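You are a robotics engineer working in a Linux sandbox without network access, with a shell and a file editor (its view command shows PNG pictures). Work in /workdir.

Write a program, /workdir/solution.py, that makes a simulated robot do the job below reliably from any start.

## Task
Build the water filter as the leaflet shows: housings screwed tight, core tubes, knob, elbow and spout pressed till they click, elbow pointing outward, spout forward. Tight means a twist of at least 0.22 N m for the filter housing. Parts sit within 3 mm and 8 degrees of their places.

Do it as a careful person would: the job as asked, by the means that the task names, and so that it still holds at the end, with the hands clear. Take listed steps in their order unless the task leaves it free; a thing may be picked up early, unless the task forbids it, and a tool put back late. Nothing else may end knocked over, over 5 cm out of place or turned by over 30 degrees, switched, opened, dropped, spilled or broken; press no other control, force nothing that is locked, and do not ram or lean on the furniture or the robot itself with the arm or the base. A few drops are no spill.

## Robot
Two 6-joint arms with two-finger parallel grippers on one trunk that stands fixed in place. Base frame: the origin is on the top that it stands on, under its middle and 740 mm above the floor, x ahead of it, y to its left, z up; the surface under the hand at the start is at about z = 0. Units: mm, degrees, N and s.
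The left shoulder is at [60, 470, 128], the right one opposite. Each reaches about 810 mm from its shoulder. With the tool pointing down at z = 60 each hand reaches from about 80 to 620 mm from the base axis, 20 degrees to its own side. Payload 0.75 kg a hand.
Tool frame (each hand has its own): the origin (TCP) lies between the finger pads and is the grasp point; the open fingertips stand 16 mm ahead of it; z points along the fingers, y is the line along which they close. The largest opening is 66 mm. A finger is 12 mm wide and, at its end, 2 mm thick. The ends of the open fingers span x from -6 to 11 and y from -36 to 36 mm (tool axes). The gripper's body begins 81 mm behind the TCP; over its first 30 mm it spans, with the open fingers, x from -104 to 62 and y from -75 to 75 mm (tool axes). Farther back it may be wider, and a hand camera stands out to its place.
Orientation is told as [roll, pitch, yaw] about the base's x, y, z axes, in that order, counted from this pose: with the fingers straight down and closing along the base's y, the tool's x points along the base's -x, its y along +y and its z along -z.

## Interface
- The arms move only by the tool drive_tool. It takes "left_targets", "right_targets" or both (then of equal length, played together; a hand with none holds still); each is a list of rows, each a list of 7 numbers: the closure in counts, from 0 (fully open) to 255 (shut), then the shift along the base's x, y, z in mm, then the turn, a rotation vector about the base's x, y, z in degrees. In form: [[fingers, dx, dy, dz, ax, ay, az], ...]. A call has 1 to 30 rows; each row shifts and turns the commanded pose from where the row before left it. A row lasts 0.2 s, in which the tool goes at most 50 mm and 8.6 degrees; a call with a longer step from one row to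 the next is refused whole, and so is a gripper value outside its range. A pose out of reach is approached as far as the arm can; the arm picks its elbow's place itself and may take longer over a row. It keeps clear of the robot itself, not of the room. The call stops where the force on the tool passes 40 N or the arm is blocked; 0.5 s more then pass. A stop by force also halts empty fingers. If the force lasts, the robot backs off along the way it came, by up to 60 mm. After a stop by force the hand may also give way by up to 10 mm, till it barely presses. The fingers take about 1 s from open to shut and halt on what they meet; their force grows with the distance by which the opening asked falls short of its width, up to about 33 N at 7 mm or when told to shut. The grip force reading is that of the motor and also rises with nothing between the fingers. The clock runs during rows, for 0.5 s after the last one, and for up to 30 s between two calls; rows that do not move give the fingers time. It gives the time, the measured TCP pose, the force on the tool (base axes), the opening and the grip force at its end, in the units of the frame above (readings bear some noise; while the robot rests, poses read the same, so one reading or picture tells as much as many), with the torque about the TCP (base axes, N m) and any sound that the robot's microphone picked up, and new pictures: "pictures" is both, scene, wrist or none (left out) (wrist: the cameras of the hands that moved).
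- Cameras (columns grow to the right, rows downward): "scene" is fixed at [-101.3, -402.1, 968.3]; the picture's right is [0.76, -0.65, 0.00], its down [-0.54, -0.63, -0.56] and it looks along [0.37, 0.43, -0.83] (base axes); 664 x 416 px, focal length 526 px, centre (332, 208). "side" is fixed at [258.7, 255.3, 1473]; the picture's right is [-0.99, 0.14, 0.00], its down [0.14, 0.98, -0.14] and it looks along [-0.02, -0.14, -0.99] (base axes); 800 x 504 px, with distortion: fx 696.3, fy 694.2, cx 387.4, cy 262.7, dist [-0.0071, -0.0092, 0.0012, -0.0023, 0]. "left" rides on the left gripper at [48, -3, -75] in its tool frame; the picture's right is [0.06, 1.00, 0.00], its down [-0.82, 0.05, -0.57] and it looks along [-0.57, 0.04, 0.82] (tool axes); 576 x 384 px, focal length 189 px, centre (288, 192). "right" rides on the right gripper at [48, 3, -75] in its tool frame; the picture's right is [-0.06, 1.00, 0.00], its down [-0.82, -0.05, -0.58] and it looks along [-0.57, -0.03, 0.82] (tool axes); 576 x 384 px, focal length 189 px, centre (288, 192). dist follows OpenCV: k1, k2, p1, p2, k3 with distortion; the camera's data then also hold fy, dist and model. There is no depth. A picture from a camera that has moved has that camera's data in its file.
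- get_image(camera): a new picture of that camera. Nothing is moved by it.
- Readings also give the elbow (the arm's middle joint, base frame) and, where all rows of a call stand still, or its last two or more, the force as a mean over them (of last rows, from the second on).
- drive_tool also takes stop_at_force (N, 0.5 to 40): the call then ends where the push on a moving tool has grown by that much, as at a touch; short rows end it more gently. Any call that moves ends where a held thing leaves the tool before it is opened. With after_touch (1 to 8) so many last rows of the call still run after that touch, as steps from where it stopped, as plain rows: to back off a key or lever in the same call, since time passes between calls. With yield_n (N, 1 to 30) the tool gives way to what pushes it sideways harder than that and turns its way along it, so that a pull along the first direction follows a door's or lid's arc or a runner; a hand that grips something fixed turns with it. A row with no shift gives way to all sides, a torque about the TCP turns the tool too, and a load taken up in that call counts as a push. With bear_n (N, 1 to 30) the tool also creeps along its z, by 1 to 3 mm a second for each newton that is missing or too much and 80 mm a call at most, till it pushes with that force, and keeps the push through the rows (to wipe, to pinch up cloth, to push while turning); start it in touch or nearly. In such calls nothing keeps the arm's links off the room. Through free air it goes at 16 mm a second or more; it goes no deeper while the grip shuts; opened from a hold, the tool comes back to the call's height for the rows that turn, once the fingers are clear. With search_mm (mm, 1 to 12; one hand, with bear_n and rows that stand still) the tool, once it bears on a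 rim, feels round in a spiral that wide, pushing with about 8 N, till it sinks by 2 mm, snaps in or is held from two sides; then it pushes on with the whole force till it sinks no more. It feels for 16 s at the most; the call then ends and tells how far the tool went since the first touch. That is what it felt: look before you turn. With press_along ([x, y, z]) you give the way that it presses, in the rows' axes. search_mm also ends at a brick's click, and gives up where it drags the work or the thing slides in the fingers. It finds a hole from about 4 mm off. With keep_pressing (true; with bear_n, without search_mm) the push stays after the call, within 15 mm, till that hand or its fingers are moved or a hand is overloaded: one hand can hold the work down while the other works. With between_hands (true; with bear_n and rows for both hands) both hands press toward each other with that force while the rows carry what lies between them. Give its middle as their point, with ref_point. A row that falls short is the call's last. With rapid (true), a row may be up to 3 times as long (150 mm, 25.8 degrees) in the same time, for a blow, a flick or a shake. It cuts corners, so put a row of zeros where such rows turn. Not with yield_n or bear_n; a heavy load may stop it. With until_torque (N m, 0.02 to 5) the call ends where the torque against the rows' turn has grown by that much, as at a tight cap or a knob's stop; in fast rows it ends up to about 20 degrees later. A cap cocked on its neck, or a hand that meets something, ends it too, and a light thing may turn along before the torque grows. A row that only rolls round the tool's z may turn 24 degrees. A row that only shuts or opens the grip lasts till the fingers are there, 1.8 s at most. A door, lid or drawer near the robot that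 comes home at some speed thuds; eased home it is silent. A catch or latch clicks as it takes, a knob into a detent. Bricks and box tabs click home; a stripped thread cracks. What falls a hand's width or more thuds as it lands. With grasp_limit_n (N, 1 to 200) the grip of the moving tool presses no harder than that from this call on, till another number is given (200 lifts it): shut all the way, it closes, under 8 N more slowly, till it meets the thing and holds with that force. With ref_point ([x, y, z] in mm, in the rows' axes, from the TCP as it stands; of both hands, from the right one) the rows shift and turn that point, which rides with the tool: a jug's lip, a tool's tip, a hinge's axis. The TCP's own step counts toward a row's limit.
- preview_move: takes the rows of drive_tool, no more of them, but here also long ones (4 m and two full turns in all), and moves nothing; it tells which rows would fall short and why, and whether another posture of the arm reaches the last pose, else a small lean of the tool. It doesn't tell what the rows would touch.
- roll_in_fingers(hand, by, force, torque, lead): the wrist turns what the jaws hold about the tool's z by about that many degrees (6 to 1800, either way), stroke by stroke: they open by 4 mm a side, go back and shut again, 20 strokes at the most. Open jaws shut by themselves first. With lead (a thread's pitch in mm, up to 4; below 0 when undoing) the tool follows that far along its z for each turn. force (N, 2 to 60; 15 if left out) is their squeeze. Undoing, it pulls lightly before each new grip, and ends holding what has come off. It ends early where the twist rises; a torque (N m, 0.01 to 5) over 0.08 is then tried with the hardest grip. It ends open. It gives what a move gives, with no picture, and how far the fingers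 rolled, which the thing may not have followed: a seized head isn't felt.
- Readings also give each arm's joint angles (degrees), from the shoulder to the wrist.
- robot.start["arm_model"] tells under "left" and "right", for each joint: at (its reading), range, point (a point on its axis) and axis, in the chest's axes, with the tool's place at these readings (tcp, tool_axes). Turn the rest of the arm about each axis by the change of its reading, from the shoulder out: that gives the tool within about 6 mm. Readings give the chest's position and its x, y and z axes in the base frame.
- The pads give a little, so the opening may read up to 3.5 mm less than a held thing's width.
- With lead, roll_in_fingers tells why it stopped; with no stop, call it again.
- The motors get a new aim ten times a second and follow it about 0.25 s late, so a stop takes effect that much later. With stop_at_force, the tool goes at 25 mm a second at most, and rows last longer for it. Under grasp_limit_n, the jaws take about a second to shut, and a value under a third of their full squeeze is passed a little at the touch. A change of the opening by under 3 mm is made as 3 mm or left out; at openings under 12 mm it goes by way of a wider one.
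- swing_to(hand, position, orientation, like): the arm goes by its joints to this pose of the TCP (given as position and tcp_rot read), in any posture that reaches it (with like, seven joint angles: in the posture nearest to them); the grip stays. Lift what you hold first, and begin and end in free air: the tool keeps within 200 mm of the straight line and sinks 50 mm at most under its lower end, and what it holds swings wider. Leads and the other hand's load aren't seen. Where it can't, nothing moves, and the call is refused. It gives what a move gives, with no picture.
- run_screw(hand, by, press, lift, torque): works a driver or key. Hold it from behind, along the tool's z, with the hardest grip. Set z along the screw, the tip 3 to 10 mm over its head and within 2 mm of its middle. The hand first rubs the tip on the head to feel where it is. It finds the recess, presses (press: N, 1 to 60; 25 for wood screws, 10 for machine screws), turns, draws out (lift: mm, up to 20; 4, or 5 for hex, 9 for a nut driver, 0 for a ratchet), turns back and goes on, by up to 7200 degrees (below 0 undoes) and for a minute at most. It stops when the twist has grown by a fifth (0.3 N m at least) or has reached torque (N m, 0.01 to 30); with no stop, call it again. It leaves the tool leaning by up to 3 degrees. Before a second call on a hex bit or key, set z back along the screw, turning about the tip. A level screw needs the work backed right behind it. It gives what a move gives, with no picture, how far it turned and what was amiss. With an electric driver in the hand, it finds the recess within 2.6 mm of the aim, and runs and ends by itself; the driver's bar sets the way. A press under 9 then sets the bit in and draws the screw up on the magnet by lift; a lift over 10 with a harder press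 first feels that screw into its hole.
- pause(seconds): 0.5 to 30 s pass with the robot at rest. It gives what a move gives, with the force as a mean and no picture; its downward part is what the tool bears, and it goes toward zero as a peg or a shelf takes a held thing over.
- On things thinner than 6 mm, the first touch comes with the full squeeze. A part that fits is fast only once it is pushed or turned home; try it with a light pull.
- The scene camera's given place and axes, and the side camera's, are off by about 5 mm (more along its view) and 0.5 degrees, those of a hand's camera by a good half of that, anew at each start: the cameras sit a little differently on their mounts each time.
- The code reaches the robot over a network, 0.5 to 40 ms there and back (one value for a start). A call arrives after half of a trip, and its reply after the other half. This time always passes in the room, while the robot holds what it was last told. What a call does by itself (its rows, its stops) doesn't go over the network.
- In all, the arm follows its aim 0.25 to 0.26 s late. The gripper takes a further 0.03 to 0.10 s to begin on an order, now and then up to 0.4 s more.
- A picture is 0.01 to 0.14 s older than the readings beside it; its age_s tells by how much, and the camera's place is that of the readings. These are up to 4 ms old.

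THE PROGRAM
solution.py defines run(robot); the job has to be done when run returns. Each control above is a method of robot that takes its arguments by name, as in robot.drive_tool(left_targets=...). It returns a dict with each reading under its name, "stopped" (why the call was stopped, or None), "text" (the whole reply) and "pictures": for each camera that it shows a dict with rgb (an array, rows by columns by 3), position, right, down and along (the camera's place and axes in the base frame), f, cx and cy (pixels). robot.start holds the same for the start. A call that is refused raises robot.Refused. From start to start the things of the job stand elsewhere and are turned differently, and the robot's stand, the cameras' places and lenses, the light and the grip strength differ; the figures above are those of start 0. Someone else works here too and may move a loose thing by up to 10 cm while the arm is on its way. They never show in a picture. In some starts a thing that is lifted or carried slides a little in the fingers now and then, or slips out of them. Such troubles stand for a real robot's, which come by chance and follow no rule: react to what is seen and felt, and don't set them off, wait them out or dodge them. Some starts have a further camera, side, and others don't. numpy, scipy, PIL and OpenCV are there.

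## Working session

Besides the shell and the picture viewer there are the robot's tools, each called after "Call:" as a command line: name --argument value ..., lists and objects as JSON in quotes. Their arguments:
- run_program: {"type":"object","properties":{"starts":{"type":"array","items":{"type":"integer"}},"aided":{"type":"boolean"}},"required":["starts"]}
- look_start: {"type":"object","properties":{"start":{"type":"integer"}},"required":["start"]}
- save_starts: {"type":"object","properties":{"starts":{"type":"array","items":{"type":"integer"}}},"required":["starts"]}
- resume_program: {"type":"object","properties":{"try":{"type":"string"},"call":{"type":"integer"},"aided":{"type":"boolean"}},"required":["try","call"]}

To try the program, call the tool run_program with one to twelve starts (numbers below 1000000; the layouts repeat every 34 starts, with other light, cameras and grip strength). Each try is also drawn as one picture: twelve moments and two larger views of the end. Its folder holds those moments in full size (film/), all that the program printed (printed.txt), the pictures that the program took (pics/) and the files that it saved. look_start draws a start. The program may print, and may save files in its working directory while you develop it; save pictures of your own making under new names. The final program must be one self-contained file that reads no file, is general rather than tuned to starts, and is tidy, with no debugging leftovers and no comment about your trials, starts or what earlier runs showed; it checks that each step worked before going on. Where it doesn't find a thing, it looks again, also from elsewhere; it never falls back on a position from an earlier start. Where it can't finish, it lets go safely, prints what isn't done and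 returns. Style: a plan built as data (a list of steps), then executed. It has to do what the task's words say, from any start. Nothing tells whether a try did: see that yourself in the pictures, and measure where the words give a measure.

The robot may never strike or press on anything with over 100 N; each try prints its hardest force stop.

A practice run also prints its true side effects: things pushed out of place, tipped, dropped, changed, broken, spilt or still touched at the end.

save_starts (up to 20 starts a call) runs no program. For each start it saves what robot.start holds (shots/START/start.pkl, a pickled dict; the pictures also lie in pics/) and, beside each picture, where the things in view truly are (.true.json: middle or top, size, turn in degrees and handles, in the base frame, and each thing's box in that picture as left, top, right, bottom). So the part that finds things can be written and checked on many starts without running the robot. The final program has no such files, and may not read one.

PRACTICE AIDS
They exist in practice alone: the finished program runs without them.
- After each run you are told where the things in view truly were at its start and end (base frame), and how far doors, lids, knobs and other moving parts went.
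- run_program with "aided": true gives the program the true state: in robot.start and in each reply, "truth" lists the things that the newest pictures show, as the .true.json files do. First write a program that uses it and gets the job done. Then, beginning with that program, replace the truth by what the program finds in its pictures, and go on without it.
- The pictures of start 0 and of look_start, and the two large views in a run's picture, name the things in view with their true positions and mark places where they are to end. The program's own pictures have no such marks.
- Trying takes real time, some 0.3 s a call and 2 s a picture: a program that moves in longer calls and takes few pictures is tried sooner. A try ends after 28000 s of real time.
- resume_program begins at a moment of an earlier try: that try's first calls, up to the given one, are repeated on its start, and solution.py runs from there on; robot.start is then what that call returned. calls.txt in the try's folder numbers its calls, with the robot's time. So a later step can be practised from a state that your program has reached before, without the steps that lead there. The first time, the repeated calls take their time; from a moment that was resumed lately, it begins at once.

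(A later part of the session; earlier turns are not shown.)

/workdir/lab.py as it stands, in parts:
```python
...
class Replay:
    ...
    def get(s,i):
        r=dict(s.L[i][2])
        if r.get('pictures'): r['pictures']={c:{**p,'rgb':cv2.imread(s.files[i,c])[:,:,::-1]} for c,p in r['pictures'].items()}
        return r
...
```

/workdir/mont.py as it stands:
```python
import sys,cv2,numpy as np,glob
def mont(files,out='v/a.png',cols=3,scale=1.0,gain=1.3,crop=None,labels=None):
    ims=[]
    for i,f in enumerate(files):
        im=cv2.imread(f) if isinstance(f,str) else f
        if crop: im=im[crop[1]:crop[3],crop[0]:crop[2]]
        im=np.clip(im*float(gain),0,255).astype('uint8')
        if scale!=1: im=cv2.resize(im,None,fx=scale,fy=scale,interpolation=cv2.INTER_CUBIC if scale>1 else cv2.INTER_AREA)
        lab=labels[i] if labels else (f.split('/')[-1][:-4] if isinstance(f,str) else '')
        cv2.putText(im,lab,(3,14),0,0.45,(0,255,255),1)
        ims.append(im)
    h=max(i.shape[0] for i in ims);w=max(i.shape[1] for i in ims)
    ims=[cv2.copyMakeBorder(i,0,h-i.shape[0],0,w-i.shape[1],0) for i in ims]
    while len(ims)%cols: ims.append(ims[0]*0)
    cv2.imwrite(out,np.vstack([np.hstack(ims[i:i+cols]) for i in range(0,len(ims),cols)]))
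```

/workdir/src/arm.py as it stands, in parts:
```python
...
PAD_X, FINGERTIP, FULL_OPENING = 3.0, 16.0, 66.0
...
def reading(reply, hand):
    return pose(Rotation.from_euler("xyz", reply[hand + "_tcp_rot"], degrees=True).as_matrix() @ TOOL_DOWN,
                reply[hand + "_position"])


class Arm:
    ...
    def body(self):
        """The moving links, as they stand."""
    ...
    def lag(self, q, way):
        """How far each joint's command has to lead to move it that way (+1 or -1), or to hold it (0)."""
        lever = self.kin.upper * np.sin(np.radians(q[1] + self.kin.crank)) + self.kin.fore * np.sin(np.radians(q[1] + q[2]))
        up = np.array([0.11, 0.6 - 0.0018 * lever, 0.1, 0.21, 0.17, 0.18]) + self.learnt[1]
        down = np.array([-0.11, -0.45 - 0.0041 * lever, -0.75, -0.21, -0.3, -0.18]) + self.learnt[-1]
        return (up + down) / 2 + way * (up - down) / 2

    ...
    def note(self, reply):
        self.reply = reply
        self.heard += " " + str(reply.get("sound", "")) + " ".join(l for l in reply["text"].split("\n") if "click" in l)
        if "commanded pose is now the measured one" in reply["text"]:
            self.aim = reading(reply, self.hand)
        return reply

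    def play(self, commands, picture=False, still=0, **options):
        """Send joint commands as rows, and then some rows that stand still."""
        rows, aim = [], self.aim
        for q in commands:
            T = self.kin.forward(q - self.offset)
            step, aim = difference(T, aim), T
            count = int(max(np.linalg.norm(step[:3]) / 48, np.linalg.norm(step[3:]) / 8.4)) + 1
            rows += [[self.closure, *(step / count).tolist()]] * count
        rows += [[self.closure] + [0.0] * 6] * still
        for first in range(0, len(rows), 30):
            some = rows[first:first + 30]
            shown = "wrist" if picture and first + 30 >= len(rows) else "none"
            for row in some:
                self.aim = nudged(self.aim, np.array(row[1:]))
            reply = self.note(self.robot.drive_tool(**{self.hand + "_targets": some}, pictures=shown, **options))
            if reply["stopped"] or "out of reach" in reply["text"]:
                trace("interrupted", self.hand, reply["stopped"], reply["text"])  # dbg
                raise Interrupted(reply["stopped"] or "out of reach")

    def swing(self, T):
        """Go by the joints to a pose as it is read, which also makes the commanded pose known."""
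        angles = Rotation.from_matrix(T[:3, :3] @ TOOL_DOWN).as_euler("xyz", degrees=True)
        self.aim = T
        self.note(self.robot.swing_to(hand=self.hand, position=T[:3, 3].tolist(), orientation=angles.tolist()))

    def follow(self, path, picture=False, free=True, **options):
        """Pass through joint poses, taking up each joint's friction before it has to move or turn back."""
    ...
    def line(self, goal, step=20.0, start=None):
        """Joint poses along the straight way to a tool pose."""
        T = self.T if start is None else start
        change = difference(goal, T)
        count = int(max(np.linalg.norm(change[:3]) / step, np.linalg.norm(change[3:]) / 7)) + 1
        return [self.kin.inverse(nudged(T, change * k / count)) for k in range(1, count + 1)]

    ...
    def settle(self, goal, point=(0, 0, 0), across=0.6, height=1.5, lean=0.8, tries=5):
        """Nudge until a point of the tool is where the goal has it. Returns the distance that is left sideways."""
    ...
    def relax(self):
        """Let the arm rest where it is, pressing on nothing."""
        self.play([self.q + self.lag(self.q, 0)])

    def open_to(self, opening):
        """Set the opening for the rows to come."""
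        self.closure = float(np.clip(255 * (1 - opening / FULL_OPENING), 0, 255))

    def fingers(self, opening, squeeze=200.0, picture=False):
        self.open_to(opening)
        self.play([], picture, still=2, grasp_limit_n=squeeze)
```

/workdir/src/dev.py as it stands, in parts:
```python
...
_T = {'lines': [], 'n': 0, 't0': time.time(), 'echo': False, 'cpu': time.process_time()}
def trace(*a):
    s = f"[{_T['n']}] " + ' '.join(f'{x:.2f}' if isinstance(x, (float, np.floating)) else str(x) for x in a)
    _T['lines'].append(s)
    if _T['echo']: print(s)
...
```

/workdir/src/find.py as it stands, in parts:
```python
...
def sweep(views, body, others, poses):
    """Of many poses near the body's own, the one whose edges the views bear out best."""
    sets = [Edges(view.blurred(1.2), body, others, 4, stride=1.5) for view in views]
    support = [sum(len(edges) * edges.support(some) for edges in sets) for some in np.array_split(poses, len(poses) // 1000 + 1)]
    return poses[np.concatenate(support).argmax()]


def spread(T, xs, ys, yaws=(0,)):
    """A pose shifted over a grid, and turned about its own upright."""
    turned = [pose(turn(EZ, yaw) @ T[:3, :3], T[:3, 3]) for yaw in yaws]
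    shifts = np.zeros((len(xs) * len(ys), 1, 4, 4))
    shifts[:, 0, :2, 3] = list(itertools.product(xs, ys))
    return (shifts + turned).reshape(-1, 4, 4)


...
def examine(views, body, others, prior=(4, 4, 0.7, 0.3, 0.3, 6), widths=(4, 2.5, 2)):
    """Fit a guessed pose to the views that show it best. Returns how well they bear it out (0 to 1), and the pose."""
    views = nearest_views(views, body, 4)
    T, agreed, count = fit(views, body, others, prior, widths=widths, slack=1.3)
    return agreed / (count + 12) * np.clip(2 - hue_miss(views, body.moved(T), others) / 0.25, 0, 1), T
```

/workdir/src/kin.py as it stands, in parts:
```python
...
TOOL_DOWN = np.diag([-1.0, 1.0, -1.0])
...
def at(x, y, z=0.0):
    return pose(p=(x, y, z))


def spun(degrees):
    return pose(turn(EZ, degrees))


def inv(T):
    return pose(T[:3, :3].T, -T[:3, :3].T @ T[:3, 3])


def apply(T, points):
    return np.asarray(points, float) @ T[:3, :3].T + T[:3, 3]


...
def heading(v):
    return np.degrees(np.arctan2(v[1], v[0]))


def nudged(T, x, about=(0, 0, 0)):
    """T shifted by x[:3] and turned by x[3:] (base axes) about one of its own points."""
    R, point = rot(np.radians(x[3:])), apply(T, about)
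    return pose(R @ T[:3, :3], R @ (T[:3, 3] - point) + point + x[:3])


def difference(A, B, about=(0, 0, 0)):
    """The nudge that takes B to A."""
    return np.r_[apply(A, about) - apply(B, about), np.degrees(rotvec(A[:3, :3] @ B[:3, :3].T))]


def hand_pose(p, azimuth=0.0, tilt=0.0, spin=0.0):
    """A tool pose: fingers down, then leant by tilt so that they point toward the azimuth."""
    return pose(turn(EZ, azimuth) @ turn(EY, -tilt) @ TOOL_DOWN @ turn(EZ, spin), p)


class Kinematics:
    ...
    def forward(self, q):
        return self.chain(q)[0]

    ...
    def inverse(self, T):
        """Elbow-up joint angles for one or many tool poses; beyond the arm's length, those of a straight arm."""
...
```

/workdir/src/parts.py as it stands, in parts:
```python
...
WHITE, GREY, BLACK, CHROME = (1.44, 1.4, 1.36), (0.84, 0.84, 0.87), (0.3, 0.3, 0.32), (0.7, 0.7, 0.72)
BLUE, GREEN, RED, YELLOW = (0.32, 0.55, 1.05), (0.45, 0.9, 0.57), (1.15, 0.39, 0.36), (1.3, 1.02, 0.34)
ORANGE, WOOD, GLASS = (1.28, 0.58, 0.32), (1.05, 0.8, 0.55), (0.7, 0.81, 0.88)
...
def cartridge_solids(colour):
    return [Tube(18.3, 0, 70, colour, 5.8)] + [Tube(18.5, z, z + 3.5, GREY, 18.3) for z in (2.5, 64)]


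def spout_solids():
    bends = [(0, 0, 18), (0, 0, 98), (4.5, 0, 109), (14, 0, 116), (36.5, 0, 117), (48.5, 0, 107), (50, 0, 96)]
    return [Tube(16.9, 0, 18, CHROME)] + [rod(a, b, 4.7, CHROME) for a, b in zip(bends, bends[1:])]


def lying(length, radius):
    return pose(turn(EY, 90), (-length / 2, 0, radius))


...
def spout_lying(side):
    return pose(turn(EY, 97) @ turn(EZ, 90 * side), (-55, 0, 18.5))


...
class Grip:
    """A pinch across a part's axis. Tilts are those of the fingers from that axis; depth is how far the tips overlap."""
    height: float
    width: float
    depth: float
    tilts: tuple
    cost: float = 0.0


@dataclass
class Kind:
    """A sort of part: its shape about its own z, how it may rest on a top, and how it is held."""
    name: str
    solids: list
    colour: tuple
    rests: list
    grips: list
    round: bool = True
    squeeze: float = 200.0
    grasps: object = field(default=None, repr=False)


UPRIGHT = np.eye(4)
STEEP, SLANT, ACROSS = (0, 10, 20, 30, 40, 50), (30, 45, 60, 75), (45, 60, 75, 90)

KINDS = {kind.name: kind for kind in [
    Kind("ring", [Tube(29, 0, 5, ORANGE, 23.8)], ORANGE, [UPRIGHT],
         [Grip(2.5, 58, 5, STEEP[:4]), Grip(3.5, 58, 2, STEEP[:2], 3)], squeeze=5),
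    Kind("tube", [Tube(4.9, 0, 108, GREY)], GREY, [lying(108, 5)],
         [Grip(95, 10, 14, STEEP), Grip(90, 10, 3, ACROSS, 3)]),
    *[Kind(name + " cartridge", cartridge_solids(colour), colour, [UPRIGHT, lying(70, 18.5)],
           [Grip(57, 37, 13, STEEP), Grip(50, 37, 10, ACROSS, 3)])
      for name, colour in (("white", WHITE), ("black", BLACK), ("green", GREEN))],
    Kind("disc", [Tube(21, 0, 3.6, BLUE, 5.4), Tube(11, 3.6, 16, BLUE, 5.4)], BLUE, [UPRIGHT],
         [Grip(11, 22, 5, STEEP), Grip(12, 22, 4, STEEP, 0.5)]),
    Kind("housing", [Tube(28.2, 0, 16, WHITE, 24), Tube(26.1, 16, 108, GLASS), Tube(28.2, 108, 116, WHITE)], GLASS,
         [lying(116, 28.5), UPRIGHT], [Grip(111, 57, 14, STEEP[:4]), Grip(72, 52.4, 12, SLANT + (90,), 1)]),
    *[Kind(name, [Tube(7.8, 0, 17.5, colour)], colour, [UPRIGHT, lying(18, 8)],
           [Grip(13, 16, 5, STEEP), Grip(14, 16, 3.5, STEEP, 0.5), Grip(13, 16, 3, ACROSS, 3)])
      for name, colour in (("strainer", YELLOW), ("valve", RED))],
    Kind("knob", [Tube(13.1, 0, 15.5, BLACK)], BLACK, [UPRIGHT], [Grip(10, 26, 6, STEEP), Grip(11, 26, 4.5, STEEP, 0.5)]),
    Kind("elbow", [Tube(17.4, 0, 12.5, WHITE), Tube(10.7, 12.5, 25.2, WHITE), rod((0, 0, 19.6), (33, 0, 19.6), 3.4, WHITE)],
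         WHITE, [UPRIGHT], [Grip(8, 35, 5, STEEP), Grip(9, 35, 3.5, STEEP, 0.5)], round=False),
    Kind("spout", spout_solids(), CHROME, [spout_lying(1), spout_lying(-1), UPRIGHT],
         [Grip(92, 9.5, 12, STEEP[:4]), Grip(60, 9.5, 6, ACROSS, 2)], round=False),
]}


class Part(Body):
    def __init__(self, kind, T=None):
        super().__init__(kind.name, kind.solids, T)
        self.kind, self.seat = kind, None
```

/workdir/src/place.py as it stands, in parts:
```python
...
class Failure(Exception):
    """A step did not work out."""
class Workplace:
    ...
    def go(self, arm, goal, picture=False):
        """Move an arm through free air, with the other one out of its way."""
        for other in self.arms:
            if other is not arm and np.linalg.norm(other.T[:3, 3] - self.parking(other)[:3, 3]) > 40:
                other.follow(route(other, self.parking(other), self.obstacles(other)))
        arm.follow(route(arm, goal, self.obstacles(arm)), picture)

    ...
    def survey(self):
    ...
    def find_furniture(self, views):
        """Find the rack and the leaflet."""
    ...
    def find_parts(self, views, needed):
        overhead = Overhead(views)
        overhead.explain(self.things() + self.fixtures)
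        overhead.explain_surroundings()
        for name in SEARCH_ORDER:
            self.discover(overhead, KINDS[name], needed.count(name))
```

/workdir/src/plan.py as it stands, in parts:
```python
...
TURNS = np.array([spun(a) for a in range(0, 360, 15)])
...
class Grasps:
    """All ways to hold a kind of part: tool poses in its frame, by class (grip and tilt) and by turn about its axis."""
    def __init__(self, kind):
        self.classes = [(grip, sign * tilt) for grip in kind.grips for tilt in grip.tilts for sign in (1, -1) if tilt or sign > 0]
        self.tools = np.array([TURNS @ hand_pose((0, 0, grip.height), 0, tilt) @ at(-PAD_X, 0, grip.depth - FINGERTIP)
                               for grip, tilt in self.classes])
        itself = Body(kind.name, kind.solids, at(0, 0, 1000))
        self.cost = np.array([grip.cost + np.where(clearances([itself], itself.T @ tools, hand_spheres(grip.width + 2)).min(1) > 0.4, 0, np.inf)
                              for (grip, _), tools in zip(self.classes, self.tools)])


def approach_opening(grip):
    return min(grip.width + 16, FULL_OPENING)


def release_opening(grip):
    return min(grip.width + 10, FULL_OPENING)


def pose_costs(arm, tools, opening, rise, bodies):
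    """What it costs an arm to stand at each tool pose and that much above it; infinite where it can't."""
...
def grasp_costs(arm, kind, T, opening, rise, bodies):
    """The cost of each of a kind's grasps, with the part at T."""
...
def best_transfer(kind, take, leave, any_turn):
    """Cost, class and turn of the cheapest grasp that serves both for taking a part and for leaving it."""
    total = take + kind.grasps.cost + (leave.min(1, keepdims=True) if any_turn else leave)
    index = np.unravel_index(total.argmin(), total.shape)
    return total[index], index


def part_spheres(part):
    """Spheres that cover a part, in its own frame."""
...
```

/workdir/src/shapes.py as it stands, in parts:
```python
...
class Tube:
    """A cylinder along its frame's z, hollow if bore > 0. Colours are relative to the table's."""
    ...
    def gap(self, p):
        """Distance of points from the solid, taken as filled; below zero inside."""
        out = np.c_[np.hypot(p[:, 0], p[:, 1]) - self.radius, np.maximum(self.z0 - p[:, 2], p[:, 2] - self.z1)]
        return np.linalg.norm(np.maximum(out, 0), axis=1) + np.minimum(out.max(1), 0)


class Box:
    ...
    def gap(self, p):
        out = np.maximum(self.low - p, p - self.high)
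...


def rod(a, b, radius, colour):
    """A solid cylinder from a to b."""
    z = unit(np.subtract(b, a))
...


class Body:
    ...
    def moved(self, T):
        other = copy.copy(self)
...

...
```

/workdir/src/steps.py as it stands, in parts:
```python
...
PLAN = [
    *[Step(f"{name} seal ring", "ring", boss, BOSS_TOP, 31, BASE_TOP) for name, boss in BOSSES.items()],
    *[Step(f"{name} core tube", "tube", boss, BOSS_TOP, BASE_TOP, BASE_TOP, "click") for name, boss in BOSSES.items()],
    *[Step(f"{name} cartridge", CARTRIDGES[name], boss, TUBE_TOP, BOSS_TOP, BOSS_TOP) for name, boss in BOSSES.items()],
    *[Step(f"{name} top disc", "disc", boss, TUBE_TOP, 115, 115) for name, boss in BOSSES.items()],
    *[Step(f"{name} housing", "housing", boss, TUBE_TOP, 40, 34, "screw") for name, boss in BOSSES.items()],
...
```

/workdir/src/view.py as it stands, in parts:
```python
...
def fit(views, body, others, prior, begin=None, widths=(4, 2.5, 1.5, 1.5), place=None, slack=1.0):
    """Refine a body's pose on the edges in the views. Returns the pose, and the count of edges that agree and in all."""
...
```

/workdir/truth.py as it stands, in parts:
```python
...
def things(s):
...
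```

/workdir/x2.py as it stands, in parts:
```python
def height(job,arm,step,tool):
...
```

View /workdir/start0/pics/000_side.png

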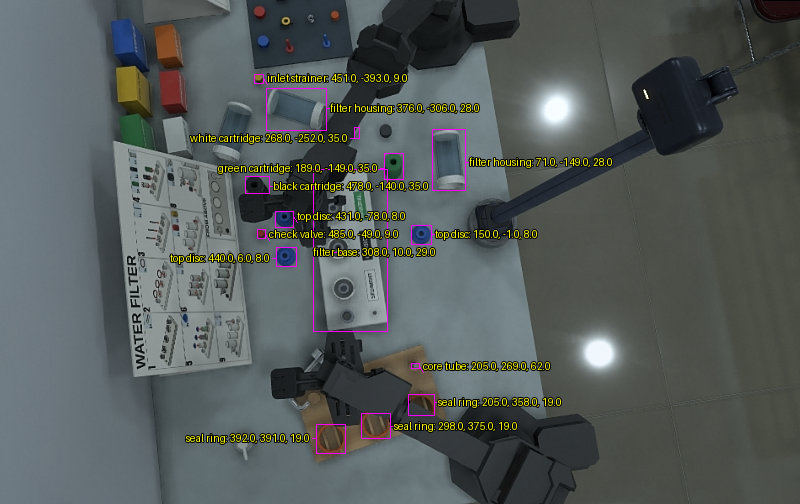

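```bash
cd /workdir; cat truth.py; python - <<'E'
import json
d=json.load(open('shots/0/pics/000_side.true.json')) if True else 0
for t in (d if isinstance(d,list) else d.get('things',d)): print(json.dumps(t)[:260])
E
cat src/dv.py | head -60
```

```text
import json,glob,sys,pickle
def things(s):
    out={}
    for f in sorted(glob.glob(f'shots/{s}/pics/*.true.json')):
        d=json.load(open(f))
        for t in d['things']:
            k=(t['name'],tuple(t['centre']))
            out.setdefault(k,t)
    return sorted(out.values(),key=lambda t:(t['name'],t['centre']))
if __name__=='__main__':
    for s in sys.argv[1:]:
        d=pickle.load(open(f'shots/{s}/start.pkl','rb'))
        P=d['pictures'];print('==',s,list(P),d['left_position'],d['right_position'],P['scene']['position'],P['scene']['f'])
        for t in things(s):
            print('  ',{k:v for k,v in t.items() if k!='box'})
{"name": "filter base", "centre": [308.0, 10.0, 29.0], "size": [330.0, 125.0, 58.0], "yaw": -90.0, "tilt": 0, "foot_top_z": [0.0, 58.0], "box": [313, 169, 387, 331]}
{"name": "seal ring", "centre": [205.0, 358.0, 19.0], "size": [58.0, 58.0, 5.0], "yaw": -80.0, "tilt": 0, "foot_top_z": [16.0, 21.0], "box": [408, 394, 434, 415]}
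{"name": "white cartridge", "centre": [268.0, -252.0, 35.0], "size": [37.0, 37.0, 70.0], "yaw": 70.0, "tilt": 0, "foot_top_z": [0.0, 70.0], "box": [354, 127, 359, 138]}
{"name": "top disc", "centre": [431.0, -78.0, 8.0], "size": [42.0, 42.0, 16.0], "yaw": -8.0, "tilt": 0, "foot_top_z": [0.0, 16.0], "box": [275, 211, 293, 227]}
{"name": "seal ring", "centre": [298.0, 375.0, 19.0], "size": [58.0, 58.0, 5.0], "yaw": -80.0, "tilt": 0, "foot_top_z": [16.0, 21.0], "box": [361, 413, 390, 438]}
{"name": "black cartridge", "centre": [478.0, -140.0, 35.0], "size": [37.0, 37.0, 70.0], "yaw": 0.0, "tilt": 0, "foot_top_z": [0.0, 70.0], "box": [245, 176, 269, 193]}
{"name": "top disc", "centre": [150.0, -1.0, 8.0], "size": [42.0, 42.0, 16.0], "yaw": 37.0, "tilt": 0, "foot_top_z": [0.0, 16.0], "box": [411, 225, 431, 244]}
{"name": "seal ring", "centre": [392.0, 391.0, 19.0], "size": [58.0, 58.0, 5.0], "yaw": -80.0, "tilt": 0, "foot_top_z": [16.0, 21.0], "box": [316, 424, 345, 453]}
{"name": "green cartridge", "centre": [189.0, -149.0, 35.0], "size": [37.0, 37.0, 70.0], "yaw": 152.0, "tilt": 0, "foot_top_z": [0.0, 70.0], "box": [384, 153, 403, 179]}
{"name": "top disc", "centre": [440.0, 6.0, 8.0], "size": [42.0, 42.0, 16.0], "yaw": 3.0, "tilt": 0, "foot_top_z": [0.0, 16.0], "box": [276, 247, 296, 266]}
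{"name": "inlet strainer", "centre": [451.0, -393.0, 9.0], "size": [16.0, 16.0, 18.0], "yaw": -61.0, "tilt": 0, "foot_top_z": [0.0, 18.0], "box": [254, 74, 263, 83]}
{"name": "check valve", "centre": [485.0, -49.0, 9.0], "size": [16.0, 16.0, 18.0], "yaw": 33.0, "tilt": 0, "foot_top_z": [0.0, 18.0], "box": [257, 229, 265, 238]}
{"name": "core tube", "centre": [205.0, 269.0, 62.0], "size": [10.0, 10.0, 108.0], "yaw": -80.0, "tilt": 0, "foot_top_z": [8.0, 116.0], "box": [411, 363, 419, 368]}
{"name": "filter housing", "centre": [71.0, -149.0, 28.0], "size": [57.0, 57.0, 116.0], "yaw": -92.0, "tilt": 90, "foot_top_z": [0.0, 57.0], "box": [432, 129, 465, 190]}
{"name": "core tube", "centre": [260.0, 279.0, 62.0], "size": [10.0, 10.0, 108.0], "yaw": -80.0, "tilt": 0, "foot_top_z": [8.0, 116.0]}
{"name": "filter housing", "centre": [376.0, -306.0, 28.0], "size": [57.0, 57.0, 116.0], "yaw": -26.0, "tilt": 90, "foot_top_z": [0.0, 57.0], "box": [266, 88, 326, 130]}
import json,glob,sys,os
from mont import mont
np.set_printoptions(precision=2,suppress=True,linewidth=200)
def loadpic(f):
    d=json.load(open(f[:-4]+'.json')); d['rgb']=cv2.imread(f)[:,:,::-1]; return d
def draw(view,bodies,k=2,gain=150,crop=None,others=(),match=False):
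    im=np.clip(cv2.resize(view.image[:,:,::-1],None,fx=k,fy=k,interpolation=cv2.INTER_CUBIC)*gain,0,255).astype('uint8')
    for b in bodies:
        e=Edges(view,b,[o for o in list(bodies)+list(others) if o is not b])
        uv=view.project(apply(b.T,e.points))
        e.match(b.T,1.5); ok=(e.weight>0.2)&(np.abs(e.misses(b.T))<1) if len(e) else []
        for p,o in zip(uv,ok):
            cv2.circle(im,(int((p[0]+.5)*k*8-4),int((p[1]+.5)*k*8-4)),5,(0,255,0) if o else (0,0,255),-1,cv2.LINE_AA,3)
    if crop: im=im[int(max(0,crop[1])*k):int(crop[3]*k),int(max(0,crop[0])*k):int(crop[2]*k)].copy()
    return im
def render(view,bodies):
    h,w=view.usable.shape; U,V=np.meshgrid(np.arange(w),np.arange(h))
    d,c,who=cast(bodies,view.eye,view.rays(np.c_[U.ravel(),V.ravel()].astype(float)))
    return c.reshape(h,w,3),who.reshape(h,w)
def remap_points(e,S0,S1):
    P=e.points.copy()
    for i in np.unique(e.owner):
        m=e.owner==i;a,b=S0[i],S1[i];p=apply(a.back,P[m])
        if isinstance(a,Box): p=b.low+(p-a.low)/(a.high-a.low)*(b.high-b.low)
        else:
            r=np.hypot(p[:,0],p[:,1]);outer=abs(r-a.radius)<1e-3
            p[:,:2]*=np.where(outer,b.radius,b.bore)[:,None]/r[:,None]
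            p[:,2]=b.z0+(p[:,2]-a.z0)/(a.z1-a.z0)*(b.z1-b.z0)
        P[m]=apply(b.frame,p)
    return P
def geofit(make,G,free,obs,prior6,widths=(5,4,3,3,2,2,1.5,1.5),gs=3,others=lambda i:[]):
    """obs: list of [view, T]; refines G and the T's"""
    G=dict(G)
    for w in widths:
        S0=make(G);E=[Edges(v,Body('x',S0,T),others(i)) for i,(v,T) in enumerate(obs)]
        for e,(v,T) in zip(E,obs): e.match(T,w)
        n=len(free);N=sum(len(e) for e in E);J=np.zeros((N,n+6*len(obs)));r=np.zeros(N);o=0
        Sd=[make({**G,k:G[k]+.01}) for k in free];c=Body('x',S0).centre
        for i,(e,(v,T)) in enumerate(zip(E,obs)):
            s=slice(o,o+len(e));o+=len(e);r[s]=e.misses(T);P0=e.points
            for k in range(n):
                e.points=remap_points(e,S0,Sd[k]);J[s,k]=(e.misses(T)-r[s])/.01;e.points=P0
            for k in range(6): J[s,n+6*i+k]=(e.misses(nudged(T,np.eye(6)[k]*.01,c))-r[s])/.01
        W=np.concatenate([e.weight for e in E]);x=np.zeros(J.shape[1]);K=np.diag(1/np.r_[[gs]*n,list(prior6)*len(obs)]**2.)
        for _ in range(5):
            rr=r+J@x;ww=W/(1+(rr/(.6*w))**2)**2;H=(J.T*ww)@J+K;x-=np.linalg.solve(H,J.T@(ww*rr)+K@x)
        for k,d in zip(free,x): G[k]+=d
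        for i,ob in enumerate(obs): ob[1]=nudged(ob[1],x[n+6*i:n+6*i+6],c)
    sd=np.sqrt(np.diag(np.linalg.inv(H)))[:n]*.5
    print('rms',np.sqrt(np.sum(ww*rr**2)/ww.sum()).round(2),' '.join(f'{k}={G[k]:.2f}({s:.2f})' for k,s in zip(free,sd)))
    return G
```

```bash
cd /workdir; python - <<'E'
from truth import things
import numpy as np,collections
names=collections.Counter()
for s in range(34):
    T=things(s)
    for t in T: names[t['name'],t['tilt']]+=1
    sp=[t for t in T if 'spout' in t['name']]; rk=[t for t in T if 'rack' in t['name'] or 'board' in t['name'] or 'tray' in t['name']]
    tb=[t['centre'][:2] for t in T if 'tube' in t['name']]
    b=[t for t in T if 'base' in t['name']]
    print(s,[(t['centre'],t['tilt'],t['yaw']) for t in sp],'tubes',tb,'base',[(t['centre'][:2],t['yaw']) for t in b])
print(names)
E
```

```text
0 [] tubes [[205.0, 269.0], [260.0, 279.0]] base [([308.0, 10.0], -90.0)]
1 [] tubes [[231.0, 310.0], [286.0, 317.0]] base [([322.0, 69.0], -85.0)]
2 [] tubes [[263.0, 245.0], [318.0, 245.0]] base [([308.0, 10.0], -90.0)]
3 [] tubes [[263.0, 245.0], [318.0, 245.0]] base [([299.0, 13.0], -90.0)]
4 [] tubes [[213.0, 245.0], [268.0, 245.0]] base [([253.0, 17.0], -98.0)]
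5 [] tubes [[232.0, 267.0], [285.0, 280.0]] base [([328.0, -18.0], -90.0)]
6 [] tubes [[217.0, 250.0], [271.0, 242.0]] base [([236.0, -53.0], 2.0)]
7 [] tubes [[263.0, 445.0], [318.0, 445.0]] base [([281.0, 205.0], -93.0)]
8 [] tubes [[260.0, 347.0], [315.0, 349.0]] base [([308.0, 110.0], -90.0)]
9 [] tubes [[213.0, 295.0], [268.0, 295.0]] base [([250.0, 48.0], -92.0)]
10 [] tubes [[263.0, 345.0], [318.0, 345.0]] base [([239.0, 105.0], -80.0)]
11 [] tubes [[255.0, 308.0], [310.0, 308.0]] base [([308.0, 60.0], -90.0)]
12 [] tubes [[213.0, 295.0], [268.0, 295.0]] base [([267.0, 76.0], -92.0)]
13 [] tubes [[156.0, 225.0], [211.0, 225.0]] base [([225.0, -12.0], -79.0)]
14 [] tubes [[264.0, 268.0], [319.0, 267.0]] base [([325.0, -19.0], -87.0)]
15 [] tubes [[263.0, 245.0], [318.0, 245.0]] base [([315.0, 21.0], -88.0)]
16 [] tubes [[270.0, 231.0], [325.0, 231.0]] base [([328.0, -31.0], -96.0)]
17 [] tubes [[213.0, 295.0], [268.0, 295.0]] base [([263.0, 69.0], -90.0)]
18 [] tubes [[279.0, 297.0], [333.0, 308.0]] base [([314.0, 58.0], -90.0)]
19 [] tubes [[177.0, 228.0], [232.0, 227.0]] base [([308.0, 10.0], -90.0)]
20 [] tubes [[177.0, 247.0], [230.0, 259.0]] base [([317.0, 18.0], -89.0)]
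21 [] tubes [[213.0, 245.0], [268.0, 245.0]] base [([254.0, 21.0], -90.0)]
22 [] tubes [[257.0, 235.0], [312.0, 236.0]] base [([308.0, 10.0], -90.0)]
23 [] tubes [[136.0, 246.0], [191.0, 245.0]] base [([142.0, 13.0], 90.0)]
24 [] tubes [[211.0, 360.0], [266.0, 359.0]] base [([172.0, 112.0], -90.0)]
25 [] tubes [[269.0, 259.0], [324.0, 256.0]] base [([251.0, 17.0], 75.0)]
26 [] tubes [[263.0, 295.0], [318.0, 295.0]] base [([288.0, 66.0], -89.0)]
27 [] tubes [[263.0, 245.0], [318.0, 245.0]] base [([354.0, 26.0], -90.0)]
28 [] tubes [[158.0, 207.0], [212.0, 219.0]] base [([255.0, -28.0], -89.0)]
29 [] tubes [[213.0, 295.0], [268.0, 295.0]] base [([281.0, 49.0], -89.0)]
30 [] tubes [[264.0, 253.0], [319.0, 261.0]] base [([256.0, 26.0], 89.0)]
31 [] tubes [[248.0, 356.0], [303.0, 357.0]] base [([308.0, 122.0], -91.0)]
32 [] tubes [[263.0, 245.0], [318.0, 245.0]] base [([308.0, 10.0], -90.0)]
33 [] tubes [[248.0, 222.0], [303.0, 222.0]] base [([306.0, -22.0], -89.0)]
Counter({('seal ring', 0): 102, ('top disc', 0): 102, ('core tube', 0): 68, ('filter housing', 90): 63, ('black cartridge', 0): 34, ('check valve', 0): 34, ('filter base', 0): 34, ('green cartridge', 0): 34, ('inlet strainer', 0): 34, ('white cartridge', 0): 34, ('filter housing', 0): 5})
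```

```bash
cd /workdir; python - <<'E'
import re
def sub(f,a,b,n=1):
    s=open(f).read(); assert a in s,(f,a); open(f,'w').write(s.replace(a,b,n))
# parts
sub('src/parts.py','''    tilts: tuple
    cost: float = 0.0
''','''    tilts: tuple
    cost: float = 0.0
    aside: float = 0.0
    shut: float = 0.0
''')
sub('src/parts.py','''    squeeze: float = 200.0
''','')
sub('src/parts.py','''STEEP, SLANT, ACROSS = (0, 10, 20, 30, 40, 50), (30, 45, 60, 75), (45, 60, 75, 90)
''','''STEEP, ACROSS = (0, 10, -10, 20, -20, 30, -30, 40, -40, 50, -50), (30, -30, 45, -45, 60, -60, 75, -75, 90, -90)
''')
s=open('src/parts.py').read()
a=s.index('KINDS = {');b=s.index('class Part(Body)')
s=s[:a]+'''KINDS = {kind.name: kind for kind in [
    Kind("ring", [Tube(29, 0, 5, ORANGE, 23.8)], ORANGE, [UPRIGHT], [Grip(2.5, 58, 6, STEEP[:5], shut=55)]),
    Kind("tube", [Tube(4.9, 0, 108, GREY)], GREY, [lying(108, 5)],
         [Grip(66, 10, 16, (0, 10, 20, 30)), Grip(70, 10, 3, ACROSS, 3)]),
    *[Kind(name + " cartridge", cartridge_solids(colour), colour, [UPRIGHT, lying(70, 18.5)],
           [Grip(55, 37, 14, STEEP), Grip(45, 37, 10, ACROSS, 3)])
      for name, colour in (("white", WHITE), ("black", BLACK), ("green", GREEN))],
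    Kind("disc", [Tube(21, 0, 3.6, BLUE, 5.4), Tube(11, 3.6, 16, BLUE, 5.4)], BLUE, [UPRIGHT],
         [Grip(11, 22, 5, STEEP), Grip(12, 22, 4, STEEP, 0.5)]),
    Kind("housing", [Tube(28.2, 0, 16, WHITE, 24), Tube(26.1, 16, 108, GLASS), Tube(28.2, 108, 116, WHITE)], GLASS,
         [lying(116, 28.5), UPRIGHT], [Grip(111, 57, 14, STEEP[:7]), Grip(72, 52.4, 12, ACROSS, 1)]),
    *[Kind(name, [Tube(7.8, 0, 17.5, colour)], colour, [UPRIGHT, lying(18, 8)],
           [Grip(13, 16, 5, STEEP), Grip(14, 16, 3.5, STEEP, 0.5), Grip(13, 16, 3, ACROSS, 3)])
      for name, colour in (("strainer", YELLOW), ("valve", RED))],
    Kind("knob", [Tube(13.1, 0, 15.5, BLACK)], BLACK, [UPRIGHT], [Grip(10, 26, 6, STEEP), Grip(11, 26, 4.5, STEEP, 0.5)]),
    Kind("elbow", [Tube(17.4, 0, 12.5, WHITE), Tube(10.7, 12.5, 25.2, WHITE), rod((0, 0, 19.6), (33, 0, 19.6), 3.4, WHITE)],
         WHITE, [UPRIGHT], [Grip(8, 35, 5, STEEP), Grip(9, 35, 3.5, STEEP, 0.5)], round=False),
    Kind("spout", spout_solids(), CHROME, [spout_lying(1), spout_lying(-1), UPRIGHT],
         [Grip(85, 9.5, 16, STEEP[:9]), Grip(60, 9.5, 8, ACROSS, 2)], round=False),
]}


'''+s[b:]
open('src/parts.py','w').write(s)
sub('src/plan.py','''[(grip, sign * tilt) for grip in kind.grips for tilt in grip.tilts for sign in (1, -1) if tilt or sign > 0]''','''[(grip, tilt) for grip in kind.grips for tilt in grip.tilts]''')
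sub('src/plan.py','hand_pose((0, 0, grip.height), 0, tilt)','hand_pose((0, grip.aside, grip.height), 0, tilt)')
# arm
sub('src/arm.py','''        self.heard += " " + str(reply.get("sound", "")) + " ".join(l for l in reply["text"].split("\\n") if "click" in l)
''','''        self.heard += "".join(line for line in reply["text"].split("\\n") if line.startswith("heard"))
        told = [l for l in reply["text"].split("\\n") if not l.startswith(("left", "right", "chest", "t:", "stops so", "picture"))]  # dbg
        if told: trace("TOLD", *told)  # dbg
''')
sub('src/arm.py','''                trace("interrupted", self.hand, reply["stopped"], reply["text"])  # dbg
''','')
sub('src/arm.py','''    def fingers(self, opening, squeeze=200.0, picture=False):
        self.open_to(opening)
        self.play([], picture, still=2, grasp_limit_n=squeeze)''','''    def fingers(self, opening, picture=False):
        self.open_to(opening)
        self.play([], picture, still=2)

    def shift(self, step, rows=1, picture=False):
        """Shift the commanded pose as it stands."""
        self.play([self.kin.inverse(at(*np.multiply(step, (k + 1) / rows)) @ self.aim) + self.offset for k in range(rows)], picture)

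    def bear(self, force, rows=3, **options):
        """Press straight down with a force."""
        before = reading(self.reply, self.hand)
        self.note(self.robot.drive_tool(**{self.hand + "_targets": [[self.closure] + [0.0] * 6] * rows}, bear_n=force,
                                        press_along=[0, 0, -1], **options))
        self.aim = nudged(self.aim, difference(reading(self.reply, self.hand), before))

    def resume(self):
        """Make the commanded pose known again, in free air."""
        self.swing(self.kin.forward(self.q + self.lag(self.q, 0) - self.offset))''')
E
cat > src/job.py <<'E'


# ---------------------------------------------------------------- handling the parts

TAKE_RISE = 45.0


@dataclass
class Step:
    """One part to fit. Heights are those of its lower end: where it first engages, where it is let go, where it ends."""
    what: str
    kind: str
    place: tuple
    rim: float
    release: float
    seat: float
    fasten: str = "lay"
    pointing: float = None

    def pose(self, height):
        return at(*self.place, height) @ spun(self.pointing or 0.0)


@dataclass
class Transfer:
    """A way to take a part, and where to stand it up first if it can't go straight to its place."""
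    cost: float
    arm: Arm = None
    part: Part = None
    grasp: tuple = None
    stopover: np.ndarray = None


class Job(Workplace):
    def __init__(self, robot):
        super().__init__(robot)
        for kind in KINDS.values():
            kind.grasps = Grasps(kind)

    def loose(self, name):
        return [part for part in self.parts if part.name == name and part.seat is None]

    def free_spots(self, part, count):
        """Some places with room to stand a part up, from near where it lies."""
        points = np.array([(x, y, 8.0) for x in range(150, 481, 15) for y in range(-285, 481, 15)])
        room = np.min([body.gap(points, 90) for body in self.things([part]) + self.fixtures], axis=0) - part.solids[0].radius
        middle = (2 * apply(part.T, part.centre) + self.base.T[:3, 3]) / 3
        worth = np.where(room > 18, np.minimum(room, 60) - 0.15 * np.linalg.norm(points - middle, axis=1), -np.inf)
        spots = []
        while len(spots) < count and np.isfinite(worth.max()):
            spots.append(at(*points[worth.argmax(), :2]))
            worth[np.linalg.norm(points - points[worth.argmax()], axis=1) < 55] = -np.inf
        return spots

    def by_stopover(self, part, take, leave):
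        """Ways to stand a part up on the table, from where it can be taken anew."""
        kind, others, options = part.kind, self.things([part]) + self.fixtures, []
        for spot in self.free_spots(part, 10):
            there = {arm: grasp_costs(arm, kind, at(0, 0, 1) @ spot, approach_opening, TAKE_RISE, others) for arm in self.arms}
            for arm in self.arms:
                cost, (row, column) = best_transfer(kind, take[arm], there[arm], True)
                for turns in (0,) if kind.round else np.argsort(there[arm][row])[:6] - column:
                    onward = min(best_transfer(kind, np.roll(there[other], -turns, 1), leave[other], kind.round)[0] for other in self.arms)
                    extra = 0 if kind.round else there[arm][row, (column + turns) % len(TURNS)] - there[arm][row].min()
                    if np.isfinite(cost):
                        options.append(Transfer(cost + extra + onward + 1, arm, part, (row, column), spot @ TURNS[turns]))
        return options

    def choose(self, step):
        """The easiest way to get a part of the step's kind to its place."""
        kind, options = KINDS[step.kind], [Transfer(np.inf)]
        target, rise = self.base.T @ step.pose(step.release), step.rim - step.release + 12
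        leave = {arm: grasp_costs(arm, kind, target, release_opening, rise, self.things() + self.fixtures) for arm in self.arms}
        takes = {part: {arm: grasp_costs(arm, kind, part.T, approach_opening, TAKE_RISE, self.things([part]) + self.fixtures)
                        for arm in self.arms} for part in self.loose(step.kind)}
        for part, take in takes.items():
            for arm in self.arms:
                cost, grasp = best_transfer(kind, take[arm], leave[arm], kind.round)
                options.append(Transfer(cost + 10 * (part.T[2, 2] < 0.9), arm, part, grasp))
        if min(option.cost for option in options) > 5:
            for part, take in takes.items():
                options += self.by_stopover(part, take, leave)
        best = min(options, key=lambda option: option.cost)
        if not np.isfinite(best.cost):
            raise Failure(f"no way to bring the {step.kind} to its place")
        trace("choose", step.what, best.arm.hand, best.cost, kind.grasps.classes[best.grasp[0]][1], int(best.grasp[1]), best.part.T[:3, 3], None if best.stopover is None else best.stopover[:2, 3])  # dbg
        return best

    def confirm(self, view, part, reach):
        """Refine a loose part's pose in a close view; false if it is not there."""
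        others, shifts = self.things([part]), np.linspace(-reach, reach, 2 * int(reach / 1.3) + 1)
        yaws = (0,) if part.kind.round and part.T[2, 2] > 0.9 else (-8, -4, 0, 4, 8)
        guess = part.moved(sweep([view], part, others, spread(part.T, shifts, shifts, yaws)))
        score, T = examine([view], guess, others, (3, 3, 0.7, 0.3, 0.3, 5), (4, 2.5, 1.5, 1.5))
        trace("confirm", part.name, score, difference(T, part.T, part.centre))  # dbg
        if score > 0.4:
            part.T = T
        return score > 0.4

    def take(self, transfer):
        arm, part, kind = transfer.arm, transfer.part, transfer.part.kind
        grip, tool = kind.grasps.classes[transfer.grasp[0]][0], kind.grasps.tools[transfer.grasp]
        overlap = top_of(part) - apply(part.T @ tool, (PAD_X, 0, FINGERTIP))[2]
        arm.open_to(approach_opening(grip))
        self.go(arm, at(0, 0, max(TAKE_RISE, overlap + 18)) @ part.T @ tool, picture=True)
        if not self.confirm(self.view(arm.hand, arm.reply), part, 16):
            raise Failure(f"the {part.name} is not where it was")
        above = at(0, 0, overlap + 5) @ part.T @ tool
        arm.follow(arm.line(above) + arm.line(part.T @ tool, 10, above), picture=True)
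        self.confirm(self.view(arm.hand, arm.reply), part, 4)
        arm.settle(part.T @ tool, across=1.3, height=1.2, lean=1.5, tries=3)
        arm.fingers(grip.shut)
        trace("gripped", arm.width, arm.reply[arm.hand + "_gripper_force"], difference(part.T @ tool, arm.T))  # dbg
        arm.part, arm.grip, arm.carried = part, grip, inv(arm.T) @ part.T
        arm.pinch = apply(tool, (PAD_X, 0, FINGERTIP - grip.depth))
        arm.carried[1, 3] -= apply(arm.carried, arm.pinch)[1]
        arm.follow(arm.line(at(0, 0, 35) @ arm.T, 10), picture=True, free=False)
        self.see_held(arm, self.view(arm.hand, arm.reply))

    def see_held(self, arm, view):
        """Measure how a part sits in the fingers."""
        part, pivot = arm.part, arm.pinch
        prior = np.array([2.5, 0.7, 1.0, 3.0 if arm.grip.aside else 0.7, 3.0, 0.5 if part.kind.round and not arm.grip.aside else 4.0])
        T, agreed, count = fit([view], part.moved(arm.T @ arm.carried), self.things(), prior, widths=(7, 4, 2.5, 1.5, 1.5),
                               place=lambda x: arm.T @ nudged(arm.carried, x, pivot))
        trace("held", part.name, arm.width, int(agreed), count, difference(inv(arm.T) @ T, arm.carried, pivot))  # dbg
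        arm.carried = inv(arm.T) @ T

    def see_base(self, arm, view):
        """The base's pose as an arm's camera shows it from where that arm is."""
        held = [arm.part.moved(arm.T @ arm.carried)] if arm.part else []
        others, guess = self.things([self.base]) + held, self.base
        for wide in (False, True):
            if wide:
                shifts = np.arange(-20, 21, 2.0)
                guess = guess.moved(sweep([view], guess, others, spread(guess.T, shifts, shifts, np.arange(-8, 8.1, 1.0))))
            T, agreed, count = fit([view], guess, others, (4, 4, 2, 0.5, 0.5, 1.5), widths=(7, 4, 2.5, 1.5, 1.5))
            trace("base", int(agreed), count, difference(T, self.base.T))  # dbg
            if agreed > 0.55 * count:
                break
        else:
            return self.base.T
        self.base.T = at(*T[:2, 3]) @ spun(heading(T[:3, 0]))
        for part in self.parts:
            if part.seat is not None:
                part.T = self.base.T @ part.seat
        return T

    def best_turn(self, arm, target, rise):
        """The turn about its own axis with which a held part is most easily left at a pose."""
        turns = TURNS if arm.part.kind.round else TURNS[:1]
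        costs = pose_costs(arm, target @ turns @ inv(arm.carried), release_opening(arm.grip), rise, self.things() + self.fixtures)
        trace("turn", costs.argmin(), costs.min())  # dbg
        if not np.isfinite(costs.min()):
            raise Failure(f"the {arm.part.name} sits badly in the fingers")
        return turns[costs.argmin()]

    def bring(self, arm, step):
        """Carry the held part to just above its place. Returns the tool pose that has it at a given height."""
        turning = self.best_turn(arm, self.base.T @ step.pose(step.release + 1), step.rim - step.release + 12)
        base = self.base.T

        def tool(height):
            return base @ step.pose(height) @ turning @ inv(arm.carried)

        self.go(arm, tool(step.rim + 12), picture=True)
        view = self.view(arm.hand, arm.reply)
        self.see_held(arm, view)
        base = self.see_base(arm, view)
        arm.follow(arm.line(tool(step.rim + 3.5), 4))
        arm.settle(tool(step.rim + 3), arm.carried[:3, 3], across=0.8, tries=3)
        return tool

    def stand_up(self, arm, spot):
        """Stand the held part on the table."""
        part, spot = arm.part, spot @ self.best_turn(arm, at(0, 0, 2) @ spot, TAKE_RISE)
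        self.go(arm, at(0, 0, 20) @ spot @ inv(arm.carried), picture=True)
        self.see_held(arm, self.view(arm.hand, arm.reply))
        arm.follow(arm.line(at(0, 0, -4) @ spot @ inv(arm.carried), 4), free=False)
        trace("stood", difference(arm.T @ arm.carried, spot))  # dbg
        T = arm.T @ arm.carried
        self.let_go(arm)
        part.T = at(*T[:2, 3]) @ spun(heading(T[:3, 0]))
        self.confirm(self.view(arm.hand, arm.reply), part, 8)

    def let_go(self, arm, relax=True):
        if relax:
            arm.relax()
        part, part.T = arm.part, arm.T @ arm.carried
        arm.fingers(release_opening(arm.grip))
        arm.part = None
        overlap = top_of(part) - apply(arm.T, (PAD_X, 0, FINGERTIP))[2]
        arm.follow(arm.line(at(0, 0, max(35, overlap + 15)) @ arm.T, 12), picture=True, free=relax)
E
cat >> src/plan.py <<'E'


def top_of(part):
    spheres = part_spheres(part)
    return np.max(apply(part.T, spheres[:, :3])[:, 2] + 0.5 * spheres[:, 3])
E
cat > x3.py <<'E'
def err(arm,tool): return difference(arm.T,tool(0),arm.carried[:3,3])
def force(arm): return arm.reply[arm.hand+'_contact_force']
def fetch(job,step):
    for k in range(3):
        tr=job.choose(step);job.take(tr)
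        if tr.stopover is None: return tr.arm
        job.stand_up(tr.arm,tr.stopover)
    raise Failure('no progress')
def after(job,arm,part,step,z):
    part.seat=step.pose(step.seat)
    v=job.view(arm.hand,arm.reply);B=job.see_base(arm,v);sc,T=examine([v],part.moved(B@step.pose(z)),job.things([part]),(2,2,4,2,2,5),(7,4,2.5,1.5))
    trace('placed',step.what,sc,difference(inv(B)@T,step.pose(0)));print(_T['lines'][-1]);part.T=job.base.T@part.seat
def screw(job,step,part):
    G=np.array([job.base.T@step.pose(151)@t@pose(TOOL_DOWN) for t in TURNS])
    cost,k,arm=min([(c,k,arm) for arm in job.arms for k,c in enumerate(pose_costs(arm,G,66,25,job.things([part])+job.fixtures)+(arm.kin.inverse(G)[:,5]/60)**2)],key=lambda o:o[0])
    trace('screw with',arm.hand,cost);arm.open_to(66)
    job.go(arm,at(0,0,35)@G[k],picture=True);v=job.view(arm.hand,arm.reply);B=job.see_base(arm,v)
    sc,T=examine([v],part.moved(B@step.pose(40)),job.things([part]),(2,2,4,2,2,5),(7,4,2.5,1.5));trace('housing',sc,difference(inv(B)@T,step.pose(0)))
    goal=B@step.pose(149)@TURNS[k]@pose(TOOL_DOWN);arm.follow(arm.line(goal,8));arm.settle(goal,across=0.8,tries=3)
    for i,(by,tq) in enumerate([(180,.35),(360,.35),(360,.35),(720,.35)]):
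        z=arm.T;arm.note(job.robot.roll_in_fingers(hand=arm.hand,by=by,force=20,torque=tq,lead=3))
        arm.aim=nudged(arm.aim,difference(arm.T,z));trace('rolled',by,difference(arm.T,goal),arm.width,arm.reply['stopped'],{k:v for k,v in arm.reply.items() if not k.startswith(('left','right','chest','text','pict'))},arm.reply[arm.hand+'_wrist_torque'])
        arm.note(job.robot.get_image(camera=arm.hand)) if 0 else None
        p=job.robot.get_image(camera=arm.hand);v=job.view(arm.hand,p);B=job.see_base(arm,v)
        sc,T=examine([v],part.moved(B@step.pose(37)),job.things([part]),(2,2,4,2,2,5),(7,4,2.5,1.5));trace('housing',sc,difference(inv(B)@T,step.pose(0)))
    arm.open_to(66);arm.shift((0,0,0));arm.shift((0,0,45),4,picture=True);after(job,arm,part,step,34);arm.resume()
def main(robot):
    job=Job(robot); V=job.survey(); job.find_furniture(V); job.find_parts(V,[s.kind for s in PLAN])
    variant=VARIANTS[round(robot.start['left_position'][0],1)]
    todo=[PLAN[i] for i in ((0,1,2,3,4,6,9,12) if variant<10 else (12,15,16,17,18,19))]
    for n,step in enumerate(todo):
      try:
        kind=KINDS[step.kind]
        if step.kind=='ring':
            m=(n+variant)%3
            kind.grips=[[Grip(2.5,58,6,STEEP[:5],shut=56.5)],[Grip(2.5,58,6,STEEP[:5],shut=54)],[Grip(2.5,6,3,STEEP[:3],aside=26.4)]][m];kind.grasps=Grasps(kind)
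            step.release=36 if m<2 else 47
            if m==2: kind.grasps.cost[:]=0
            trace('RING MODE',m)
        arm=fetch(job,step);part=arm.part;tool=job.bring(arm,step);tip=arm.carried[:3,3]
        if step.kind=='ring':
            arm.follow(arm.line(tool(step.rim-3.5),3),picture=True,free=False);trace('enter',err(arm,tool),arm.width)
            job.let_go(arm);after(job,arm,part,step,29);continue
        if variant%2 and step.kind!='housing': arm.shift((1.8,1.8,0));trace('offset',err(arm,tool))
        if step.kind=='housing':
            arm.follow(arm.line(tool(48),10),picture=True,free=False);trace('down',err(arm,tool));arm.settle(tool(47.5),tip,across=.8,tries=2)
        t=arm.reply['t'];arm.bear(22 if step.fasten=='click' else 8,search_mm=4);trace('searched',err(arm,tool),force(arm),arm.reply['t']-t,arm.reply['stopped'])
        if step.kind.endswith('cartridge'):
            arm.bear(5,rows=15);trace('borne',err(arm,tool),force(arm))
        arm.play([],True,still=1);trace('rest',err(arm,tool),force(arm));job.see_held(arm,job.view(arm.hand,arm.reply));z=err(arm,tool)[2]
        job.let_go(arm,False);after(job,arm,part,step,z);trace('aim-lag',arm.kin.inverse(arm.aim)+arm.offset-arm.q);arm.resume()
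        if step.kind=='housing': screw(job,step,part)
      except (Failure,Interrupted) as e:
        print(step.what,'FAIL',e);trace('FAIL',e)
        for a in job.arms:
            if a.part: a.fingers(66);job.parts.remove(a.part);a.part=None;a.shift((0,0,60),4);a.resume()
E
python - <<'E'
import pickle
V={0:0,18:1,10:12,6:2,2:10,9:11}
open('/workdir/x3.py','a').write('VARIANTS='+str({round(pickle.load(open(f'/workdir/shots/{s}/start.pkl','rb'))['left_position'][0],1):v for s,v in V.items()})+'\n')
E
tail -1 x3.py; cat t9.py; cat t4.py | head -30
```

```text
VARIANTS={323.1: 0, 354.2: 1, 270.5: 12, 360.7: 2, 332.2: 10, 310.6: 11}
exec(open('lab.py').read())
for s in (0,6,10,13,18,23,27,30):
    j=Job(Replay(f'runs/010_start{s}'));V=j.survey();j.find_furniture(V);j.find_parts(V,[s.kind for s in PLAN]);out=[];t0=time.time()
    for st in PLAN:
        try: tr=j.choose(st);tr.part.seat=st.pose(st.seat);tr.part.T=j.base.T@tr.part.seat;out.append(f"{st.kind[:3]}:{tr.arm.hand[0]}{tr.cost:.1f}/{tr.part.kind.grasps.classes[tr.grasp[0]][1]}")
        except Failure:
            out.append(st.kind[:3]+':X')
            for p in j.loose(st.kind)[:1]: p.seat=st.pose(st.seat);p.T=j.base.T@p.seat
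    print(s,round(time.time()-t0),' '.join(out),flush=True)
exec(open('lab.py').read())
NEED=['ring','tube','disc','housing']*3+['green cartridge','black cartridge','white cartridge','valve','strainer','knob','elbow','spout']
for s in map(int,sys.argv[1:]):
    w=Workplace(Replay(f'runs/010_start{s}'));V=w.survey();t0=time.time();_T['lines']=[]
    w.find_furniture(V);w.find_parts(V,NEED)
    print('=====',s,round(time.time()-t0));print('\n'.join(l[5:].replace('discover ','')[:190] for l in _T['lines']))
    pickle.dump(([(p.name,p.T) for p in w.parts],w.base.T,w.rack.T,w.leaflet.T),open(f'v/found{s}.pkl','wb'))
```

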